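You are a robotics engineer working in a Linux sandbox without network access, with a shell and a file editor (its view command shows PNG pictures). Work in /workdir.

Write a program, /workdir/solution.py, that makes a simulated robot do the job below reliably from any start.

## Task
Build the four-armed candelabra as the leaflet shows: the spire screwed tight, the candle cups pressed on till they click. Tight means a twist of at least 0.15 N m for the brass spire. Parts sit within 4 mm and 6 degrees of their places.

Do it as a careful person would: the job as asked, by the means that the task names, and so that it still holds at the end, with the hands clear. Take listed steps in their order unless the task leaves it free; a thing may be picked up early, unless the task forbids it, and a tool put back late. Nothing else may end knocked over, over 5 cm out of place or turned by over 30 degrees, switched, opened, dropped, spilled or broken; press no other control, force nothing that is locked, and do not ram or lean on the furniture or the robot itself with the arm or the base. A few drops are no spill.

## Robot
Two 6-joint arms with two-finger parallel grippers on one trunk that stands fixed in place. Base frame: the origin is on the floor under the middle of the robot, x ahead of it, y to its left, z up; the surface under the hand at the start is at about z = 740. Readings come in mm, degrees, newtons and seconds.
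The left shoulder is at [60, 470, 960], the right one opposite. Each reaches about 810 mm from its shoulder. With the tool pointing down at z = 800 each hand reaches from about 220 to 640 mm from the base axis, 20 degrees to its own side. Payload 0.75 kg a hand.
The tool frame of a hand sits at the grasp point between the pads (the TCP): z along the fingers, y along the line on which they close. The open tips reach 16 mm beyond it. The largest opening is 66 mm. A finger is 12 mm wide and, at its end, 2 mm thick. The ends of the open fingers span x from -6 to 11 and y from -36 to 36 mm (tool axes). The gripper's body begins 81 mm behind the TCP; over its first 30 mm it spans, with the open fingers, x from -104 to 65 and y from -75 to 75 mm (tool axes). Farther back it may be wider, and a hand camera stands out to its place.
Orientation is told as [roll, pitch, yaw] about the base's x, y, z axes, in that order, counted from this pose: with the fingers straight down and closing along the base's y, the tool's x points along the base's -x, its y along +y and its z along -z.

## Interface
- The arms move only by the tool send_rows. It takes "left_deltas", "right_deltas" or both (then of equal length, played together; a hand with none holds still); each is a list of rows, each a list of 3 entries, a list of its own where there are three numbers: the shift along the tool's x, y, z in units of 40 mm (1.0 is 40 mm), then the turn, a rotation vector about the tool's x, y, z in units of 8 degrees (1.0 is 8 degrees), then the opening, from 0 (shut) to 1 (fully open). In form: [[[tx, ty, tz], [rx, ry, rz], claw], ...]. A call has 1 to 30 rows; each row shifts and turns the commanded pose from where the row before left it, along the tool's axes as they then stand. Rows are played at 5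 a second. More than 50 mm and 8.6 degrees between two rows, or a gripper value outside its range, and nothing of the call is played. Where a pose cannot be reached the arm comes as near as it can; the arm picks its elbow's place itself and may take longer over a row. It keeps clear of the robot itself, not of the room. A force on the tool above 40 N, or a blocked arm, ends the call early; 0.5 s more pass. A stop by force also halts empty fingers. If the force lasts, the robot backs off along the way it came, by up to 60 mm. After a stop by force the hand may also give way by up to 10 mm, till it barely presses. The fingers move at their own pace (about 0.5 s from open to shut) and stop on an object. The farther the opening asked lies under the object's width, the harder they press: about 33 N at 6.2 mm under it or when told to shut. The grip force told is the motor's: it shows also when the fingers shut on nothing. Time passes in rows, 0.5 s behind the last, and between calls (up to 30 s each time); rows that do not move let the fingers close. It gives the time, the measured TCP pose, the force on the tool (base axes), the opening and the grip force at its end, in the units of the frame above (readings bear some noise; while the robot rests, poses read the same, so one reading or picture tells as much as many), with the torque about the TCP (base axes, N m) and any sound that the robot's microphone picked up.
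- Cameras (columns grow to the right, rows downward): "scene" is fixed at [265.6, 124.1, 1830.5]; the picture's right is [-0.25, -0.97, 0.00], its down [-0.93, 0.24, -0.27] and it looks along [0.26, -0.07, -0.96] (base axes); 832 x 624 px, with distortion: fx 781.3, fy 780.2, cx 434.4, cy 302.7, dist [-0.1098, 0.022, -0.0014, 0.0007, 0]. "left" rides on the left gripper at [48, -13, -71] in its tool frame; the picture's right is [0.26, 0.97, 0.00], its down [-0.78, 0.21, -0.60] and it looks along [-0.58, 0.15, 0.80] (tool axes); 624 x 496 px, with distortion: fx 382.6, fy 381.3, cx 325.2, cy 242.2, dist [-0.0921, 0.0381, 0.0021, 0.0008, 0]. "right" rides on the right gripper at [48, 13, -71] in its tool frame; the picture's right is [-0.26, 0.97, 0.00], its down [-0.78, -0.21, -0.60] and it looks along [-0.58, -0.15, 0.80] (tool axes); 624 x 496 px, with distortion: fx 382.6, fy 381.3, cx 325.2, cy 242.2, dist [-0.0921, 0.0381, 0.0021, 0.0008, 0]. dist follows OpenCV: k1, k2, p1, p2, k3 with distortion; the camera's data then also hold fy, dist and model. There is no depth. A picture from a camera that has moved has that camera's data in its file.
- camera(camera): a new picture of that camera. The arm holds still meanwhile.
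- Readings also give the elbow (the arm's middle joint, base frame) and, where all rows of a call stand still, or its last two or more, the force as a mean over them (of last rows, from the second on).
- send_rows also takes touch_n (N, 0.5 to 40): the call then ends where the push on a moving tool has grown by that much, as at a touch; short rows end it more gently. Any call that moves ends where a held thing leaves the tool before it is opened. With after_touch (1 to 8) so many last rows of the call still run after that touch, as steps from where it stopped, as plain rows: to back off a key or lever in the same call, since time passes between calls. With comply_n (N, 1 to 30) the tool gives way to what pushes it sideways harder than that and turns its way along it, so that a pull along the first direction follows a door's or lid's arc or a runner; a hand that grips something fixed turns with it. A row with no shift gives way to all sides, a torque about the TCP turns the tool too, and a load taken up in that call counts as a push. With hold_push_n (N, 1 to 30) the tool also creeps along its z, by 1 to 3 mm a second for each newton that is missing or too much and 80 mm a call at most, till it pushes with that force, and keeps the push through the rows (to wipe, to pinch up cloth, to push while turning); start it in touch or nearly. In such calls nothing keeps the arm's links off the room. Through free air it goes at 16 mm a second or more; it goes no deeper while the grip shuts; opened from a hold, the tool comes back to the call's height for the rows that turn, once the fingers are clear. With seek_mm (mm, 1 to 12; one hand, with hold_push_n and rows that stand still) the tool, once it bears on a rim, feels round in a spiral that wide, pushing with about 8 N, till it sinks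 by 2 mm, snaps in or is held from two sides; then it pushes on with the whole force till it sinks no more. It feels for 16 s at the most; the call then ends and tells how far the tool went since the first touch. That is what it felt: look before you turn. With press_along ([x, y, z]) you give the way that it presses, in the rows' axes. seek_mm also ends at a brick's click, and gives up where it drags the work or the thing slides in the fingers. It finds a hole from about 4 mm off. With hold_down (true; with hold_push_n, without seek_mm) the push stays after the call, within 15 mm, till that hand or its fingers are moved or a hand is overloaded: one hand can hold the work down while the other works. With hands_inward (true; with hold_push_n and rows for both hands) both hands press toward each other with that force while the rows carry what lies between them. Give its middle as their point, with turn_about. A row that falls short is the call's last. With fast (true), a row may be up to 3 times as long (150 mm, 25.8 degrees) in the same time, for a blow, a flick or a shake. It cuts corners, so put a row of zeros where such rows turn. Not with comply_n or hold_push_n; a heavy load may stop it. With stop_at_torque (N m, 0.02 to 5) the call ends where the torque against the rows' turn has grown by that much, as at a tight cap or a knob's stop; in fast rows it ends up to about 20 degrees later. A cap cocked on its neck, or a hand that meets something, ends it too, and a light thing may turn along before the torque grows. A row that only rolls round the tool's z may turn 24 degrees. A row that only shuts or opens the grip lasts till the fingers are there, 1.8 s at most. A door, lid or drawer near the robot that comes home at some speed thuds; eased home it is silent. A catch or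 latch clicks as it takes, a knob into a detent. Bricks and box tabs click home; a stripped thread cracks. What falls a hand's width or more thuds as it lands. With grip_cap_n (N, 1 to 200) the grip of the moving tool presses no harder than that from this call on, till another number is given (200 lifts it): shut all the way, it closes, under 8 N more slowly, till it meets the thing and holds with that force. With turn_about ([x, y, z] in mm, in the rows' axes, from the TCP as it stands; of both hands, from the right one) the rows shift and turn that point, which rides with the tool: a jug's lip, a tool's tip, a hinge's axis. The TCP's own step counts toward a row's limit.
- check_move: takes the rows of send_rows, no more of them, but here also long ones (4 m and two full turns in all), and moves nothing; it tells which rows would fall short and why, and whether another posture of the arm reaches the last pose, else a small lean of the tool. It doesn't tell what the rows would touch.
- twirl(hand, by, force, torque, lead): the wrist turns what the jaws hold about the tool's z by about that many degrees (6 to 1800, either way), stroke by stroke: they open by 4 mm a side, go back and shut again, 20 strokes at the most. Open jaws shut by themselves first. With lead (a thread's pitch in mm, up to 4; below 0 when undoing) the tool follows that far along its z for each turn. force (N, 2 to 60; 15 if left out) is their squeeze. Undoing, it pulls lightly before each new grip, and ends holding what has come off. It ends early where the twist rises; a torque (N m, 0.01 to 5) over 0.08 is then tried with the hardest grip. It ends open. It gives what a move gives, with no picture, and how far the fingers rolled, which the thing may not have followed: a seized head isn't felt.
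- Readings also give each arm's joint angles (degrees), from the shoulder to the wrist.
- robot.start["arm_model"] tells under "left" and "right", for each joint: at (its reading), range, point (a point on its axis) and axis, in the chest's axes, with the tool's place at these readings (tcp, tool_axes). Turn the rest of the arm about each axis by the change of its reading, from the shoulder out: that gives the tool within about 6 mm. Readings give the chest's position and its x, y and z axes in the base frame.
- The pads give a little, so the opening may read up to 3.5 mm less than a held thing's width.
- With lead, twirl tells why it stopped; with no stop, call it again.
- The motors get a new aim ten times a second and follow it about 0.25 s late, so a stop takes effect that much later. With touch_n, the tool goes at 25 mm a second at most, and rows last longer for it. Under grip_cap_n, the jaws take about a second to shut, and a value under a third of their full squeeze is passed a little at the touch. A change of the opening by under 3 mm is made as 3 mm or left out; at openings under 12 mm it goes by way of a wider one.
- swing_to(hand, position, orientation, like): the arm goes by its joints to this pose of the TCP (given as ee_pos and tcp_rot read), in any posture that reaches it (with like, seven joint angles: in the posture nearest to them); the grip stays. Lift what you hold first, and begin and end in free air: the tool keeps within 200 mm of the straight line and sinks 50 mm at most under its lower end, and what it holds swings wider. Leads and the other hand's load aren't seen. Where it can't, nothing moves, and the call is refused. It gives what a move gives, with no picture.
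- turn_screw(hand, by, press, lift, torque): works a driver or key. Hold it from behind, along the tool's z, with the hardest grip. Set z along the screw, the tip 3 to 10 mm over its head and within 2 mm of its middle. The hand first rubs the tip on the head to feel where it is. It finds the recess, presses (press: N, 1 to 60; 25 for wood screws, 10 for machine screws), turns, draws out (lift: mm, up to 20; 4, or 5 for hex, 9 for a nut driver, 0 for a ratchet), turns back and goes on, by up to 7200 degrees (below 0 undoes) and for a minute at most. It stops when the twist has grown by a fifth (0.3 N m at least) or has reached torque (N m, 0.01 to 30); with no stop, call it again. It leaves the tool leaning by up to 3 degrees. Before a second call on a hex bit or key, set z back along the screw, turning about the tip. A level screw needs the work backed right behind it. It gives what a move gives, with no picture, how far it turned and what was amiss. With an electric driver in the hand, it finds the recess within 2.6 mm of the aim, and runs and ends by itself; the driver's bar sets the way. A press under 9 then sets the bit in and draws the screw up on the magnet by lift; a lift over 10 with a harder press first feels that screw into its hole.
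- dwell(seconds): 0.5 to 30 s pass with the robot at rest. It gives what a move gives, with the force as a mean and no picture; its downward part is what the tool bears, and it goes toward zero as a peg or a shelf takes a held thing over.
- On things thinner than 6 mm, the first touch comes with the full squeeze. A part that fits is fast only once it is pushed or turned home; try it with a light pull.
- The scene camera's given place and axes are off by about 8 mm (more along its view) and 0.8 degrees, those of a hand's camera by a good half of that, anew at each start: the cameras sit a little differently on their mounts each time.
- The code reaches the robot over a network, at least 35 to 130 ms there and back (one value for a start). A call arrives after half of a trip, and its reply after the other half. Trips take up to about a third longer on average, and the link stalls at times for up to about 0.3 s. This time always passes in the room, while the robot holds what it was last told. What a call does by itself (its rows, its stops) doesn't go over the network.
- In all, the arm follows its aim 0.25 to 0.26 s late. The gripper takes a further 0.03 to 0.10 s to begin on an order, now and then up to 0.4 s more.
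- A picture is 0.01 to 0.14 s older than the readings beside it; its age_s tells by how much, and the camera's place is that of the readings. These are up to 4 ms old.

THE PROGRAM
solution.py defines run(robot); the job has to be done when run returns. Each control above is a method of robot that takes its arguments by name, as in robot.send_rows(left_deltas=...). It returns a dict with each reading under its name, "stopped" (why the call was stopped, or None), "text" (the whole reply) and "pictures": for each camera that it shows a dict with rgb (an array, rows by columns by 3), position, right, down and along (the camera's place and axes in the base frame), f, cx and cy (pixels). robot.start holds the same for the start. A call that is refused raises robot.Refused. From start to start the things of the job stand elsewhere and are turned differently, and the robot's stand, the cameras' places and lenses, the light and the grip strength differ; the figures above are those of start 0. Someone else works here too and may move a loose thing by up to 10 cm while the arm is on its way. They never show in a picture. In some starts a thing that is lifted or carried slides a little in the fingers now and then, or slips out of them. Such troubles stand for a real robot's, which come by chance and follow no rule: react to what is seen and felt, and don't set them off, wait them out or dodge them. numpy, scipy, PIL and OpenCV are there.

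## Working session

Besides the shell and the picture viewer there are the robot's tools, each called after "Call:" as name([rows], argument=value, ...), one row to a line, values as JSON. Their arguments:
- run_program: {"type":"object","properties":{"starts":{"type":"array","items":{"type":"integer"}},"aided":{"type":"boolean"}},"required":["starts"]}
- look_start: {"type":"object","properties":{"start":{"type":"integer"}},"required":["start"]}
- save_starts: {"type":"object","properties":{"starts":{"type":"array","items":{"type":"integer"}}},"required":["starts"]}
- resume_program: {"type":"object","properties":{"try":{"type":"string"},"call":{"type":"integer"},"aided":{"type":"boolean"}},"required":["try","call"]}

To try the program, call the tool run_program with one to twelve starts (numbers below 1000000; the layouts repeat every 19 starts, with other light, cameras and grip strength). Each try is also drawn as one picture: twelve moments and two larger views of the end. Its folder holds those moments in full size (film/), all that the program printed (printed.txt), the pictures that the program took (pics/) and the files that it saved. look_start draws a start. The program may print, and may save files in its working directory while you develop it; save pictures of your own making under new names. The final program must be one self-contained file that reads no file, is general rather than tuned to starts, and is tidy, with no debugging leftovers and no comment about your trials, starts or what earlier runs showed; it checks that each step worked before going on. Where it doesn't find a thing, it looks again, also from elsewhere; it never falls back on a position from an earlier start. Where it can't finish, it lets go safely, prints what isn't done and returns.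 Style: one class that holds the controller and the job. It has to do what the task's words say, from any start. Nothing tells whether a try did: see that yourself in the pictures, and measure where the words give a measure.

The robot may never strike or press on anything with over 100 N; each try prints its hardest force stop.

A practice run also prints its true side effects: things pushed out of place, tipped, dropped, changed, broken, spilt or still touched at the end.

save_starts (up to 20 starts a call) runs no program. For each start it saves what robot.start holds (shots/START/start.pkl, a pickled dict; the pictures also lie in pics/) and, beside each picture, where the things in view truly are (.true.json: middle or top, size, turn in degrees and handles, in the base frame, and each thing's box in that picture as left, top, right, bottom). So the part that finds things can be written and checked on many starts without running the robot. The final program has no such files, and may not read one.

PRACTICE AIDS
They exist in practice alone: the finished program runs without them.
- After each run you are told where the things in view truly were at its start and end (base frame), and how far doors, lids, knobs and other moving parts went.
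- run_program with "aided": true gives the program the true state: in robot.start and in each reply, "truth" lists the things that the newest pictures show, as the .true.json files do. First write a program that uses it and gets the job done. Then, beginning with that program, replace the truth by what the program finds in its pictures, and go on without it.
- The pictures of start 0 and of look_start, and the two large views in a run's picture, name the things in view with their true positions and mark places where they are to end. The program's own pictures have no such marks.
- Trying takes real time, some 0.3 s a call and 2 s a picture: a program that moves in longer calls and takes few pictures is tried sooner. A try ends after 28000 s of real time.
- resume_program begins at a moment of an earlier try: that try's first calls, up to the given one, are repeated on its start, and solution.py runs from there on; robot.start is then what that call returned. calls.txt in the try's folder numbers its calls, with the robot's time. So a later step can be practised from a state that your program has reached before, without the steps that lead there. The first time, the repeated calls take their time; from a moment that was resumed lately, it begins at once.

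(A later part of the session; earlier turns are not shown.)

```bash
cd /workdir && cat src/o_job.py src/z_run.py
```

```text
    # ------------------------------------------------------------ going and looking

    def moved(self, hand, stopped):
        """Makes sure that a move has ended freely, with the load still in the hand."""
        arm = self.arms[hand]
        if arm.held and self.gap(hand) < 0.6 * arm.width - 2:
            part, arm.held, arm.load = arm.held, None, 0.0
            part.pose = rested(part.kind, self.tool(hand) @ arm.grip, self.tray)
            self.lose(part, "has slipped out")
        if stopped:
            self.doubt = EVERYTHING
            raise Trouble(f"the {hand} arm was stopped: {stopped}")

    def lose(self, part, how):
        part.sure, part.failures, self.doubt = False, part.failures + 1, max(self.doubt, SOMETHING)
        if part is self.pending:
            self.pending, self.built = None, self.built[:-1]
        raise Trouble(f"the {part.kind} {how}")

    def go(self, hand, goal):
        """Takes the arm to a posture if there is a free way; tells whether there was."""
        path = self.route(hand, goal) if np.isfinite(goal).all() else None
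        if path is not None:
            self.moved(hand, self.sweep(hand, path))
        return path is not None

    def park(self, hand):
        return np.abs(self.joints(hand) - PARK).max() < 0.1 or self.go(hand, PARK)

    def travel(self, hand, tool):
        if not self.go(hand, inverse(hand, tool)) and not (self.park(OTHER[hand]) and self.go(hand, inverse(hand, tool))):
            raise Trouble(f"the {hand} arm has no free way")

    def look(self, hand, points, eyes=(), **wishes):
        """A view of the points from another side than from these eyes; an empty list if none can be had."""
        for q in self.viewpoints(hand, points, eyes, **wishes):
            if self.go(hand, q):
                return [self.snap(hand)]
        return []

    def eye(self, hand, tool):
        return (tool @ self.mount(hand))[:3, 3]

    def survey(self):
        """Pictures of the whole table from all cameras."""
        views = []
        for hand in HANDS:
            self.park(OTHER[hand])
            for q in SURVEY[spare_room(self.room(), hand, SURVEY, OPEN, COARSE_PROBES) > 14]:
                views += [self.snap(hand)] if self.go(hand, q) else []
            self.park(hand)
        return [self.snap("scene")] + views

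    def look_around(self, place):
        """Pictures of a place on the table from all sides that can be reached."""
        views, points = [], place + lattice([-40, 0, 40], [-40, 0, 40], [10])
        for hand in HANDS:
            self.park(OTHER[hand])
            for _ in range(3):
                views += self.look(hand, points, [v.pose[:3, 3] for v in views], ranges=(270, 340), heights=(35, 50, 65, 80))
            self.park(hand)
        return [self.snap("scene")] + views

    # ------------------------------------------------------------ knowing where things are

    def missing(self):
        return {kind: count - sum(p.kind == kind and p.sure for p in self.parts) for kind, count in COUNT.items()}

    def metal(self, views, low=TABLE_LOW, high=TABLE_HIGH):
        """The volume of metal that the views show, without the leaflet's print."""
        volume = metal_volume(views, low, high)
        cells = np.argwhere(volume)
        x, y, z = carry(invert(self.leaflet), low + cells * CELL).T
        volume[tuple(cells[(x > 0.57 * z - 4) & (np.abs(y) < 230) | (over_floor(self.tray, low + cells * CELL) < -1)].T)] = 0
        return volume

    def search_seats(self, views):
        """Looks whether a lost part of the kind that is due has ended on its seat."""
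        for part in [p for p in self.parts if not p.sure and p.hand and p.kind in SEATS and p.kind == self.due()]:
            heights, cover = np.arange(PROUD.get(part.kind, 0), SEATS[part.kind][2], 8), cover_of(self.standing())
            for seat in [] if self.pending else self.open_seats(part.kind):
                seen = max((judge(part.kind, seat @ shift(0, 0, z), views, cover, self.tray, (5, 3, 2)) for z in heights),
                           key=lambda p: p.merit)
                miss = step_between(nearest_like(part.kind, seat, seen.pose), seen.pose)
                if seen.merit > 0.62 and norm(miss[:2]) < 5 and norm(miss[3:5]) < 0.2:
                    part.pose, part.sure = seen.pose, True
                    self.await_check(part, invert(self.built[0].pose) @ nearest_like(part.kind, seat, seen.pose))
                    break

    def search(self, views, least=LEAST_MERIT, low=TABLE_LOW, high=TABLE_HIGH):
        """Looks for the parts whose places are not known. Returns the place of most of the metal that is left over."""
        self.search_seats(views)
        volume, known = self.metal(views, low, high), self.standing()
        for found in find_parts(views, self.missing(), volume, low, known, self.tray, least):
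            missed = [p for p in self.parts if p.kind == found.kind and not p.sure]
            if missed:
                part = min(missed, key=lambda p: norm(p.pose[:3, 3] - found.pose[:3, 3]))
                part.pose, part.sure = found.pose, True
            else:
                self.parts.append(SimpleNamespace(kind=found.kind, pose=found.pose, sure=True, failures=0, hand=None,
                                                  fast=found.kind not in PROUD))
        rest = ndimage.uniform_filter(np.abs(volume).sum(2), 15)
        return np.r_[low[:2] + CELL * np.array(np.unravel_index(rest.argmax(), rest.shape)), TABLE]

    def search_near(self, place, least):
        reach = np.array([140, 140, 200])
        self.search(self.look_around(place), least, np.maximum(TABLE_LOW, place - reach), np.minimum(TABLE_HIGH, place + reach))

    def search_all(self, views):
        """Searches the whole table, and looks more closely wherever metal is left over while a part is missing."""
        for least in (0.7, 0.62, LEAST_MERIT):
            place = self.search(views, least)
            if not any(self.missing().values()):
                break
            views += self.look_around(place)
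        else:
            self.search(views)

    def place_tray(self, views):
        self.tray = find_tray(views)
        self.furniture, self.rack.pose = furniture(self.tray, self.leaflet), self.tray @ RACK_PLACE

    def take_stock(self):
        """Finds lost parts near where they were; failing that, checks everything against new views of the table."""
        for part in [p for p in self.parts if not p.sure] * (self.doubt == SOMETHING):
            if not part.sure:
                self.search_near(part.pose[:3, 3], 0.75)
        if self.doubt == EVERYTHING or not all(p.sure for p in self.parts):
            views = self.survey()
            self.place_tray(views)
            if self.built:
                self.find_work(views)
            for part in self.loose():
                seen = judge(part.kind, part.pose, views, cover_of(self.standing(part)), self.tray, (5, 3, 2))
                part.pose, part.sure = seen.pose, seen.merit > 0.7
            self.search_all(views)
        self.parts, self.doubt = [p for p in self.parts if p.sure], NOTHING

    def refit(self, part, views):
        """Fits a loose part to new views; returns by how many mm it was off. It counts as lost if they don't show it."""
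        cover, before = cover_of(self.standing(part)), part.pose
        fits = [judge(part.kind, before, views, cover, self.tray, spans, 220) for spans in ((3, 2, 1.5), (9, 7, 5, 3, 2, 1.5))]
        best = max(fits, key=lambda p: p.merit)
        best = max([best] + [judge(part.kind, pose, views, cover, self.tray, (3, 2, 1.5), 220) for pose in look_alikes(best)[1:]],
                   key=lambda p: p.merit * (1.03 if p is best else 1))
        if min(best.merit, judge(part.kind, best.pose, views[-1:], cover, self.tray, (1.5,), 400).merit) < LEAST_MERIT / 2:
            self.lose(part, "is not where it was")
        part.pose = nearest_like(part.kind, best.pose, before)
        return norm(carry(part.pose, SHAPES[part.kind].inner) - carry(before, SHAPES[part.kind].inner)).max()

    def follow_work(self, views, parts, others=()):
        """Fits upright parts that hang together to new views; returns the views as the fit has placed their cameras."""
        shape, pose = joint_shape(parts), facing(self.tray[:3, 2], parts[0].pose[:3, 0], parts[0].pose[:3, 3])
        still, pushed = (fit([belief(shape, pose, (4, 4, 1.5, 0.004, 0.004, 0.02), pose), *map(copy, others)], views, spans,
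                             cover_of([]), [0.2] + [1.5] * (len(views) - 1), 400) for spans in ((3, 2, 2), (9, 6, 3, 2)))
        work = pushed if pushed.support > 1.1 * still.support else still
        if work.support < LEAST_SUPPORT:
            self.doubt = EVERYTHING
            raise Trouble(f"the {parts[0].kind} is not where it was")
        move_together(parts, work.pose)
        return work.views

    def find_work(self, views):
        """Finds the candelabra in views of the whole table, wherever it has been moved."""
        foot, shape = self.built[0].pose, joint_shape(self.built)
        places = [p[:2, 3] - foot[:2, 3] for p in propose("foot", self.metal(views), TABLE_LOW, 1)]
        guesses = [foot] + [shift(*place, 0) @ foot @ turn(2, yaw) for place in places for yaw in rad(np.arange(0, 360, 15))]
        fits = [fit([belief(shape, pose, (6, 6, 1.5, 0.004, 0.004, 0.1), pose)], best_views(views, shape, pose, 6), (10, 6, 3, 2),
                    cover_of([])) for pose in guesses]
        move_together(self.built, max(fits, key=lambda b: b.support * (1.25 if b is fits[0] else 1)).pose)

    def held_belief(self, hand, slip=np.zeros(6)):
        """Where the held part is; it can slide along the pads and turn, most easily about the line on which they close."""
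        arm, pads = self.arms[hand], shift(PAD_MIDDLE, 0, 8)
        pivot = self.tool(hand) @ pads
        return belief(SHAPES[arm.held.kind], pivot @ nudged(np.eye(4), slip) @ invert(pads) @ arm.grip, GRIP_SPREAD, pivot)

    def regard(self, hand, views):
        """Finds how the held part sits in the fingers, where it may have slid or swung; returns by how many mm."""
        arm, cover, before = self.arms[hand], cover_of(self.standing()), self.arms[hand].grip
        slips = [np.zeros(6), *self.chance.normal(size=(20, 6)) * GRIP_SPREAD * ([2.5, 1, 2.5, 1, 3.5, 1] if arm.firm else [3, 3, 3, 7, 4, 7])]
        fits = [fit([self.held_belief(hand, slip)], views, (7, 5, 3, 2, 1.5), cover, [0.2] + [1.5] * (len(views) - 1)) for slip in slips]
        best = max(fits, key=lambda b: b.support * min(1, b.count / (fits[0].count + 1)) * (1.25 if b is fits[0] else 1))
        arm.held.pose = best.pose
        arm.grip, points = invert(self.tool(hand)) @ best.pose, best.shape.inner
        return norm(carry(nearest_like(arm.held.kind, arm.grip, before), points) - carry(before, points)).max()

    def inspect(self, hand):
        """Looks how the held part sits, from the side too if it seems to have moved far; returns by how many mm."""
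        arm, views = self.arms[hand], [self.snap(hand)]
        before, slip = arm.grip, self.regard(hand, views)
        if slip > 6:
            views += self.look(OTHER[hand], carry(arm.held.pose, SHAPES[arm.held.kind].inner), [views[0].pose[:3, 3]])
            arm.grip = before
            slip = self.regard(hand, views)
        return slip

    def check_slip(self, hand, slip):
        if slip > 6:
            raise Trouble(f"the {self.arms[hand].held.kind} has shifted in the fingers")

    # ------------------------------------------------------------ taking and setting down

    def grip(self, hand, opening):
        arm = self.arms[hand]
        arm.opening = opening
        return self.play(hand, self.rows_to(hand, [arm.command] * 4))

    def take(self, part, move, plan):
        """Looks at a part, planning anew if it lies otherwise than thought, and grips it. Returns the hand."""
        views, shape = [], SHAPES[part.kind]
        for _ in range(4):
            hand, hover = move.hand, part.pose @ move.grasp @ shift(0, 0, -HOVER)
            self.park(OTHER[hand])
            views = views or self.look(hand, carry(part.pose, shape.inner), [self.eye(hand, hover)])
            self.travel(hand, hover)
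            views.append(self.snap(hand))
            if self.refit(part, views) < 2.5:
                break
            move = plan()
            if not move:
                raise Trouble(f"the {part.kind} cannot be taken as it lies")
        else:
            self.lose(part, "does not lie still")
        self.close_on(part, move)
        return hand

    def close_on(self, part, move):
        """Moves in on a part from just before it, and grips it as planned."""
        hand, arm, tool = move.hand, self.arms[move.hand], part.pose @ move.grasp
        arm.grip, arm.firm, arm.opening, arm.release = invert(move.grasp), move.firm, move.opening, move.opening
        self.moved(hand, self.glide(hand, tool @ shift(0, 0, -24)))
        self.settle(hand, tool @ shift(0, 0, -24), 1.5, 1)
        self.moved(hand, self.glide(hand, tool, 6, free=False))
        self.grip(hand, 0)
        if not (0.7 if arm.firm else 0.5) * move.width - 1 < self.gap(hand) < move.width + 3.5:
            self.grip(hand, arm.release)
            self.glide(hand, tool @ shift(0, 0, -HOVER))
            self.lose(part, "was missed by the fingers")
        arm.held, arm.load, arm.width, part.hand = part, MASS[part.kind], min(move.width, self.gap(hand) + 3), hand

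    def lift(self, hand):
        self.moved(hand, self.glide(hand, shift(0, 0, LIFT) @ self.tool(hand), 7, free=False))
        self.inspect(hand)

    def let_go(self, hand):
        """Opens the fingers and draws them back."""
        arm = self.arms[hand]
        part, tool = arm.held, self.tool(hand)
        part.pose, arm.held, arm.load = tool @ arm.grip, None, 0.0
        self.relax(hand)
        self.grip(hand, arm.release)
        self.moved(hand, self.glide(hand, tool @ shift(0, 0, -HOVER), 7, free=False))

    def set_down(self, hand, pose):
        """Sets the held part down in this pose, on the table or in the rack."""
        arm = self.arms[hand]
        part = arm.held
        if part.kind == "arm" and pose[2, 2] > 0.99 and norm(pose[:2, 3] - self.rack.pose[:2, 3]) < 80:
            self.put_on(hand, pose, TENON, [self.rack])
            return self.let_go(hand)
        self.travel(hand, shift(0, 0, LIFT - 10) @ pose @ invert(arm.grip))
        self.check_slip(hand, self.inspect(hand))
        tool = nearest_like(part.kind, pose, part.pose) @ invert(arm.grip)
        self.moved(hand, self.glide(hand, shift(0, 0, 8) @ tool, 8))
        self.moved(hand, self.glide(hand, shift(0, 0, -2.5) @ tool, 3, free=False))
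        self.let_go(hand)
        part.pose = rested(part.kind, part.pose, self.tray)

    def put_aside(self, hand):
        part = self.arms[hand].held
        move = self.plan_aside(part)
        if not move:
            raise Trouble(f"the {part.kind} cannot be set down")
< truncated lines 275-411 >
...f.withdraw(hand, goal, slide + 12)
        except Trouble:
            if arm.held and self.is_on(hand, goal, slide):
                return goal
            if arm.held:
                self.withdraw(hand, goal, slide + 16)
            raise
        part.failures, arm.firm = part.failures + 1, False
        raise Trouble(f"the {part.kind} does not go on")

    def twist(self, hand):
        """The torque that is read against a clockwise roll of the tool, friction included."""
        return -np.dot(self.reply[hand + "_ft_torque"], self.tool(hand)[:3, 2])

    def screw(self, hand, goal):
        """Turns the spire, which the hand holds on the rod's tip, stroke by stroke till it is tight.

        Long strokes run it down till the twist rises. Short ones then tighten it as far as the pads hold."""
        arm, friction, snug, firm = self.arms[hand], [], False, 0
        height, spire = np.clip(self.height_over(hand, goal)[2], 0, THREAD), arm.held
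        spire.pose, arm.held, arm.load = goal @ shift(0, 0, height), None, 0.0
        try:
            self.park(OTHER[hand])
            for stroke in range(24):
                start, twists = SIDE[hand] * arm.q[5], []
                for step in range(1, 5) if snug else ():
                    self.roll(hand, start + rad(3.5) * step)
                    twists.append(self.twist(hand) - np.mean(friction))
                snug = np.mean(twists[1:]) > TIGHT / 2 if snug else bool(self.roll(hand, STROKE, 11, stop_at_torque=0.12))
                firm += bool(twists) and np.sort(twists)[-2] > TIGHT + 0.02
                height = max(0, height - (SIDE[hand] * arm.q[5] - start) / (2 * np.pi) * PITCH)
                self.note(stroke, snug, twists, height)
                self.relax(hand)
                self.grip(hand, SPIRE_OPENING)
                if firm == 3:
                    break
                self.moved(hand, self.roll(hand, rad(7) * (stroke % 3) - STROKE))
                friction.append(-self.twist(hand))
                self.anchor(hand)
                spire.pose = self.seats("spire")[0] @ shift(0, 0, height)
                self.follow_work([self.snap(hand)], self.built)
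                tool = nearest_like("spire", spire.pose @ shift(0, 0, 19.5 - height) @ turn(0, np.pi), self.tool(hand))
                self.settle(hand, tool @ shift(-2 * snug, 0, 0), 0.7)
                self.relax(hand)
                self.grip(hand, 0)
                if self.gap(hand) < 14:
                    break
        finally:
            spire.fast, arm.grip = firm > 0, invert(self.tool(hand)) @ spire.pose
            self.grip(hand, SPIRE_OPENING)
            self.glide(hand, self.tool(hand) @ shift(0, 0, -HOVER - 12), 7, free=False)

    def await_check(self, part, seat):
        """Counts a part as built in at this pose on the foot, till a look tells whether it is home."""
        self.pending, part.seat, part.tries = part, seat, 0
        self.built.append(part)

    def release(self, hand, goal):
        return self.screw(hand, goal) if self.arms[hand].held.kind == "spire" else self.let_go(hand)

    def install(self, hand, goal, slide):
        seat = invert(self.built[0].pose) @ goal
        goal = self.put_on(hand, goal, slide, self.built)
        self.await_check(self.arms[hand].held, seat)
        self.release(hand, goal)

    def measure_seat(self, part, views):
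        """Fits the part that was put on last. Returns how far over its seat it is, which is infinite if it isn't there."""
        shape, hosts, spread = SHAPES[part.kind], self.built[:-1], (1.5, 1.5, 4, 0.04, 0.04, 0.04)
        views = self.follow_work(views, hosts, [belief(shape, part.pose, spread)])
        home = hosts[0].pose @ part.seat
        guesses = [part.pose, home, facing(home[:3, 2], part.pose[:3, 0], home[:3, 3])]
        seen = max((fit([belief(shape, pose, spread)], views, (6, 4, 3, 2), cover_of(hosts), budget=300) for pose in guesses),
                   key=lambda b: b.support)
        there = seen.support > LEAST_SUPPORT and filled(shape, seen.pose, seen.views, cover_of(hosts), PAINT[part.kind]) > 0.5
        part.pose = seen.pose
        return abs((invert(home) @ seen.pose)[2, 3]) if there else np.inf

    def rework(self, part, goal):
        """Takes hold of a part on its seat again, by the grasp that is best there, and drives it home."""
        move = self.plan_move(part, goal[None], 10, -30, regrasp=False)
        if move:
            self.park(OTHER[move.hand])
            self.travel(move.hand, part.pose @ move.grasp @ shift(0, 0, -HOVER))
            self.close_on(part, move)
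            try:
                self.drive_home(move.hand, nearest_like(part.kind, goal, part.pose), SEATS[part.kind][2])
            finally:
                if self.arms[move.hand].held:
                    self.release(move.hand, goal)

    def secure(self, part):
        """Sees whether the part that was put on last is home and fast. If not, takes hold of it again to make it so."""
        hand, arm = part.hand, self.arms[part.hand]
        hover = part.pose @ invert(arm.grip) @ shift(0, 0, -HOVER)
        if norm(self.tool(hand)[:3, 3] - hover[:3, 3]) > 30:
            self.travel(hand, hover)
        views = [self.snap(hand), self.snap(OTHER[hand])]
        off = self.measure_seat(part, views)
        if off > 2.5:
            points = carry(part.pose, SHAPES[part.kind].inner)
            views += self.look(OTHER[hand], points, [v.pose[:3, 3] for v in views], heights=(8, 20, 35))
            off = self.measure_seat(part, views)
        clicked, goal = part.kind == "cup" and part.fast, self.built[0].pose @ part.seat
        if off == np.inf and not clicked:
            self.lose(part, "has not stayed on its seat")
        part.fast |= part.kind == "cup" and part.tries > 0 and off < 2.5
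        if not (clicked or part.fast and off < 2.5 or part.tries == 3):
            part.tries += 1
            return self.rework(part, goal)
        self.faults += [f"the {part.kind} sits {off:.0f} mm off its seat"] * int(off > 4 and not clicked)
        seat = nearest_like(part.kind, min(self.seats(part.kind), key=lambda s: norm(s[:3, 3] - goal[:3, 3])), part.pose)
        spin = step_between(seat, part.pose)[3:] * dict(arm=[1, 1, 1], hub=[0, 0, 1]).get(part.kind, 0)
        part.pose, self.pending = nudged(seat, np.r_[0, 0, 0, spin]), None

    # ------------------------------------------------------------ the steps

    def loose(self, *kinds):
        """The parts, of these kinds or of any, that are yet to be built in and whose places are known."""
        return [p for p in self.standing(self.rack, *self.built) if p.sure and p.kind in (kinds or COUNT)]

    def seats(self, kind):
        host, seats, _ = SEATS[kind]
        return [p.pose @ seat for p in self.built if p.kind == host for seat in seats]

    def open_seats(self, kind):
        """The seats that wait for a part of this kind, the farthest from the side where such parts lie first."""
        seats = [s for s in self.seats(kind) if all(p.kind != kind or norm(p.pose[:2, 3] - s[:2, 3]) > 15 for p in self.built)]
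        return sorted(seats, key=lambda seat: -remoteness(kind, seat))

    def covered(self, part):
        """Whether another part lies on this one."""
        others = [shape_obstacle(SHAPES[p.kind], p.pose) for p in self.loose() if p is not part]
        rising = carry(shift(0, 0, np.arange(8, LIFT, 3)) @ part.pose, SHAPES[part.kind].cloud[:, :3])
        return np.sum(distances(others, rising).min(0) < 1) > 12

    def free_up(self, parts):
        """Takes up one of these parts, or else a neighbour, by whatever grasp there is, or pushes it into better reach."""
        def apart(a, b):
            return distance_to_shape(SHAPES[a.kind], a.pose, carry(b.pose, SHAPES[b.kind].cloud[:, :3])).min()
        near = [p for p in self.loose() if p.kind != "foot" and any(p is not q and apart(p, q) < FAR for q in parts)]
        for part in sorted([p for p in parts if p.kind != "foot"] + near, key=lambda p: 2 * self.covered(p) + p.failures // 3):
            def plan():
                ways = [rough for rough in (False, True) if self.plan_take(part, self.room(part), rough)]
                return next(filter(None, (self.plan_aside(part, rough) for rough in ways)), None)
            move, far = plan(), min(norm(part.pose[:3, 3] - shoulder(hand)) for hand in HANDS) > EASY_REACH
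            awkward = not self.plan_take(part, self.furniture)
            stroke = self.plan_push(part) if awkward and (not move or far and part.failures % 3 < 2) else None
            if stroke:
                return self.shove(part, *stroke)
            if move:
                part.failures += 1
                return self.lift(self.take(part, move, plan))
        self.doubt, self.patience = EVERYTHING, self.patience - PATIENCE // 4
        raise Trouble(f"no {parts[0].kind} can be taken")

    def stand_foot(self):
        """Clears a way for the foot, which is too heavy to lift, and slides it to the site."""
        foot = self.loose("foot")[0]
        way, blockers = np.linspace(foot.pose[:2, 3], self.site[:2, 3], 12), []
        for part in self.loose(*SEATS):
            apart = norm(carry(part.pose, SHAPES[part.kind].cloud[:, :3])[:, None, :2] - way).min(0)
            blockers += [part] * int(part.failures < 3 and (apart[-1] < 105 or apart.min() < min(68, apart[0] - 3)))
        move = None if blockers else self.plan_drag(foot, self.site)
        if not move:
            return self.free_up(blockers or [foot])
        hand = self.take(foot, move, lambda: self.plan_drag(foot, self.site))
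        arm = self.arms[hand]
        goal = nearest_like("foot", self.site, foot.pose) @ invert(arm.grip)
        try:
            self.moved(hand, self.glide(hand, goal, 6, free=False))
            behind = step_between(self.tool(hand), goal) * [1, 1, 0, 0, 0, 0]
            self.moved(hand, self.glide(hand, nudged(goal, np.clip(behind, -30, 30)), 6, free=False))
        finally:
            if arm.held:
                self.let_go(hand)
        views = [self.snap(hand)]
        views += self.look(OTHER[hand], carry(foot.pose, SHAPES["foot"].inner), [views[0].pose[:3, 3]], ranges=(250, 300))
        seen = fit([belief(SHAPES["foot"], foot.pose, (8, 8, 5, 0.1, 0.1, 0.02), foot.pose)], views, (14, 9, 5, 3, 2),
                   cover_of(self.standing(foot)), [0.2] + [1.5] * (len(views) - 1), 400)
        if seen.support < LEAST_SUPPORT:
            self.lose(foot, "is not where it was left")
        foot.pose, foot.failures = seen.pose, foot.failures + 1
        off = step_between(nearest_like("foot", self.site, foot.pose), foot.pose)
        if norm(off[3:5]) < rad(3) and (norm(off[:2]) < 18 and abs(off[5]) < rad(15) or foot.failures > 3):
            foot.pose = facing(self.site[:3, 2], foot.pose[:3, 0], foot.pose[:3, 3])
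            self.built.append(foot)

    def fetch(self, kind, rise):
        """Takes up a part of this kind for the next seat: one that is easy to bring there, and harder to bring elsewhere."""
        parts, seats = [p for p in self.loose(kind) if not self.covered(p)], self.open_seats(kind)
        for seat in seats:
            best, move, part = -np.inf, None, None
            for regrasp in (False, True):
                for candidate in parts:
                    bonus = remoteness(kind, candidate.pose) / 70
                    better = self.plan_move(candidate, seat[None], rise, max(best - bonus, -12), regrasp)
                    best, move, part = (better.score + bonus, better, candidate) if better else (best, move, part)
            if move:
                return self.lift(self.take(part, move, lambda: self.plan_move(part, seat[None], rise)))
        return self.free_up(self.loose(kind))

    def deliver(self, hand, slide):
        """Brings the held part to a seat, or to a place where it can be taken better."""
        part = self.arms[hand].held
        for seat in self.open_seats(part.kind):
            move = self.plan_move(part, seat[None], slide + 12, -30)
            if move:
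                return self.set_down(hand, move.end) if move.goal is None else self.install(hand, move.end, slide)
        return self.put_aside(hand)

    def advance(self):
        """Does the next thing that brings the job nearer to its end."""
        hand, kind = next((hand for hand in HANDS if self.arms[hand].held), None), self.due()
        if self.site is None:
            self.get_ready()
        elif hand and (self.doubt or self.arms[hand].held.kind != kind):
            self.put_aside(hand)
        elif hand:
            self.deliver(hand, SEATS[kind][2])
        elif self.doubt:
            self.take_stock()
        elif self.pending:
            self.secure(self.pending)
        elif not self.loose(kind):
            self.doubt, self.patience = EVERYTHING, self.patience - PATIENCE // 3
        elif kind == "foot":
            self.stand_foot()
        else:
            self.fetch(kind, SEATS[kind][2] + 12)

    def get_ready(self):
        """Calibrates the robot and finds the tray, the leaflet and the parts."""
        for hand in HANDS:
            self.moved(hand, self.sweep(hand, [PARK]))
        views = self.survey()
        self.leaflet, self.rack = find_leaflet(self.calibrate(views).marks), SimpleNamespace(kind="rack", sure=True)
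        self.place_tray(views)
        place = (self.tray @ shift(-TRAY_HALF[0] - 88, 10 - self.tray[1, 3], 0))[:3, 3]
        self.parts, self.site = [self.rack], facing(self.tray[:3, 2], np.array([1.0, 0, 0]), place)
        self.search_all(views)

    def to_do(self):
        """How many parts of each kind are yet to be built in, in the leaflet's order."""
        left = {kind: count - sum(p.kind == kind and p is not self.pending for p in self.built) for kind, count in COUNT.items()}
        return {kind: count for kind, count in left.items() if count}

    def due(self):
        return next(iter(self.to_do()), None)

    def attempt(self, step, *arguments):
        try:
            step(*arguments)
        except (Trouble, ValueError, self.robot.Refused) as trouble:
            print(trouble)

    def build(self):
        """Does the whole job, and tells what is left undone if it cannot."""
        while self.due() and self.patience > 0:
            before = self.to_do()
            self.attempt(self.advance)
            self.patience = self.patience - 1 if self.to_do() == before else PATIENCE
        for hand in HANDS:
            for _ in range(3):
                self.attempt(self.put_aside if self.arms[hand].held else self.park, hand)
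        self.faults += [f"{count} x {kind} not built in" for kind, count in self.to_do().items()]
        self.faults += [f"the {p.kind} is not fast" for p in self.built if not p.fast]
        print("Not done: " + "; ".join(self.faults) if self.faults else "The candelabra is built.")


def run(robot):
    CandelabraBuilder(robot).build()
```

```bash
cd /workdir && sed -n 272,414p src/o_job.py
```

```text
        move = self.plan_aside(part)
        if not move:
            raise Trouble(f"the {part.kind} cannot be set down")
        self.set_down(hand, move.end)
        if not move.steady:
            self.lose(part, "may have tipped")

    def shove(self, part, hand, tool, slide):
        """Pushes a part along the table with the fingertips, till the stroke ends or the part jams."""
        self.park(OTHER[hand])
        self.travel(hand, tool @ shift(0, 0, -HOVER))
        self.grip(hand, PUSHING_GAP)
        self.moved(hand, self.glide(hand, tool @ shift(0, 0, -20)))
        self.settle(hand, tool @ shift(0, 0, -20), 1.5, 1)
        for share in np.linspace(0, 1, int(norm(slide) / 25) + 2):
            goal = shift(*share * slide) @ tool
            self.moved(hand, self.glide(hand, goal, 6, free=False))
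            if norm(self.tool(hand)[:3, 3] - goal[:3, 3]) > 10:
                break
        part.pose, self.doubt = shift(*share * slide) @ part.pose, EVERYTHING
        self.moved(hand, self.glide(hand, self.tool(hand) @ shift(0, 0, -HOVER), 7, free=False))
        self.lose(part, "has been pushed to a better place")

    # ------------------------------------------------------------ putting a part on its seat

    def sight(self, hand, seat, slide, hosts):
        """Measures the held part and the mouth of its seat (a pose on the first host) with both hands' cameras.

        Returns the goal: the seat as it lies to the hand."""
        arm, views = self.arms[hand], [self.snap(hand), self.snap(OTHER[hand])]
        self.check_slip(hand, self.regard(hand, views))
        held = self.held_belief(hand)
        self.follow_work(views, hosts, [held])
        frame, cover = hosts[0].pose, cover_of(self.standing())
        mouth = seat @ shift(0, 0, 0 if arm.held.kind == "arm" else slide)
        shape = solid([cropped(moved(SHAPES[p.kind], invert(frame) @ p.pose), mouth[:3, 3], MOUTH_RANGE) for p in hosts],
                      rod=hosts[0].kind == "foot")
        near = belief(shape, frame, (2, 2, 1.5, 0.015, 0.015, 0.015), frame @ mouth)
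        fit([near, held], views, (5, 3, 2, 1.5, 1), cover[norm(cover - near.pivot[:3, 3]) > MOUTH_RANGE + 6], [0.2, 1.5], 300)
        arm.grip = invert(self.tool(hand)) @ held.pose
        return near.pose @ seat if SHAPES[arm.held.kind].folds else nearest_like(arm.held.kind, near.pose @ seat, held.pose)

    def height_over(self, hand, goal):
        """Where the held part's leading end is, in the axes of its goal."""
        arm = self.arms[hand]
        end = shift(0, 0, -TENON * (arm.held.kind == "arm"))
        return (invert(goal @ end) @ self.tool(hand) @ arm.grip @ end)[:3, 3]

    def watch(self, hand, goal, slide, eyes):
        """Brings the other hand's camera to where it sees the seat's mouth, from another side than these eyes."""
        arm, helper = self.arms[hand], OTHER[hand]
        way = goal @ shift(0, 0, np.linspace(0, slide, 4)) @ invert(arm.grip)
        blocks = [b for tool in [*way, way[0] @ shift(0, 0, -HOVER)] for b in arm_blocks(hand, inverse(hand, tool), OPEN)[:7]]
        mouth = carry(goal, lattice([-5, 5], [-5, 5], np.array([-3, 4, 11]) + (0 if arm.held.kind == "arm" else slide)))
        places = self.viewpoints(helper, mouth, eyes + [self.eye(hand, self.tool(hand))] * 2, heights=(8, 20, 35),
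                                 avoid=[block_obstacle(*b) for b in blocks if np.isfinite(b[1]).all()])
        any(self.go(helper, q) for q in places)
        eyes.append(self.eye(helper, self.tool(helper)))

    def enter(self, hand, seat, slide, hosts):
        """Pecks lightly at the seat's mouth with the held part; returns the goal, and whether the part is seen to be in."""
        arm = self.arms[hand]
        for peck in range(3):
            for _ in range(3):
                goal = self.sight(hand, seat, slide, hosts)
                near = norm(self.height_over(hand, goal) - [0, 0, slide + 4.5]) < 3
                self.settle(hand, goal @ shift(0, 0, slide + 4.5) @ invert(arm.grip))
                self.moved(hand, None)
                if near:
                    break
            aside = self.chance.normal(size=2) * 0.3 * peck
            self.moved(hand, self.glide(hand, goal @ shift(*aside, slide - PECK) @ invert(arm.grip), 3, free=False))
            goal = self.sight(hand, seat, slide, hosts)
            x, y, z = self.height_over(hand, goal)
            if z < slide - min(PECK, slide - PROUD.get(arm.held.kind, 0)) / 2 and np.hypot(x, y) < 3.5:
                return goal, True
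            self.withdraw(hand, goal, slide + 5)
        return goal, False

    def withdraw(self, hand, goal, height):
        """Draws the held part up along its seat's axis, to this height at least."""
        rise = max(height - self.height_over(hand, goal)[2], 4)
        self.moved(hand, self.glide(hand, shift(*rise * goal[:3, 2]) @ self.tool(hand), 6, free=False))

    def slide_on(self, hand, goal, slide):
        """Lowers the held part along its seat's axis, feeling about where it catches."""
        arm, caught = self.arms[hand], 0
        proud = PROUD.get(arm.held.kind, 0)
        while caught < 9:
            height = self.height_over(hand, goal)[2]
            aim = max(height - (5 if caught else 9 if height > slide - 22 else 36), proud - 3)
            angle, reach = 2.4 * caught, np.interp(caught, [1, 2, 8], [0, 1, 2.2])
            twist = rad(dict(hub=1.8, arm=0.7).get(arm.held.kind, 0) * caught) * (-1) ** caught
            target = goal @ shift(reach * np.cos(angle), reach * np.sin(angle), aim) @ turn(2, twist)
            self.moved(hand, self.glide(hand, target @ invert(arm.grip), 3 if height - aim < 10 else 6, free=False))
            reached = self.height_over(hand, goal)[2]
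            if reached < proud + max(2.5, slide / 10) and aim < proud + 1:
                break
            caught = caught + 1 if reached > aim + 2.5 else 0

    def press(self, hand, goal):
        """Presses the held cup down, harder and harder, till it clicks or gives way."""
        arm = self.arms[hand]
        for force in range(7, 22, 3):
            tool = goal @ shift(0, 0, PROUD["cup"] - 3) @ invert(arm.grip)
            stopped, (x, y, z) = self.push(hand, tool, -force * goal[:3, 2]), self.height_over(hand, goal)
            if stopped or arm.held.fast or np.hypot(x, y) > 6 or z < -9:
                break
        self.relax(hand)

    def is_on(self, hand, goal, slide):
        """Whether the held part is so far down its seat that it stays there when it is let go."""
        part = self.arms[hand].held
        if part.kind == "cup" and part.fast:
            return True
        self.regard(hand, [self.snap(hand), self.snap(OTHER[hand])])
        x, y, z = self.height_over(hand, goal)
        return np.hypot(x, y) < 8 and z < max(0.4 * slide, min(slide - 1, 15))

    def drive_home(self, hand, goal, slide):
        """Takes the held part down its seat, and a cup on till it clicks."""
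        self.slide_on(hand, goal, slide)
        if not self.arms[hand].held.fast and self.arms[hand].held.kind == "cup":
            self.press(hand, goal)

    def put_on(self, hand, goal, slide, hosts):
        """Slides the held part onto its seat, while the other hand watches from the side. Returns where it went."""
        arm, seat, eyes = self.arms[hand], invert(hosts[0].pose) @ goal, []
        part = arm.held
        self.park(OTHER[hand])
        self.travel(hand, goal @ shift(0, 0, slide + 12) @ invert(arm.grip))
        try:
            for _ in range(2):
                self.watch(hand, goal, slide, eyes)
                goal, entered = self.enter(hand, seat, slide, hosts)
                if entered:
                    self.drive_home(hand, goal, slide)
                    if self.is_on(hand, goal, slide):
                        return goal
                self.withdraw(hand, goal, slide + 12)
        except Trouble:
            if arm.held and self.is_on(hand, goal, slide):
                return goal
```

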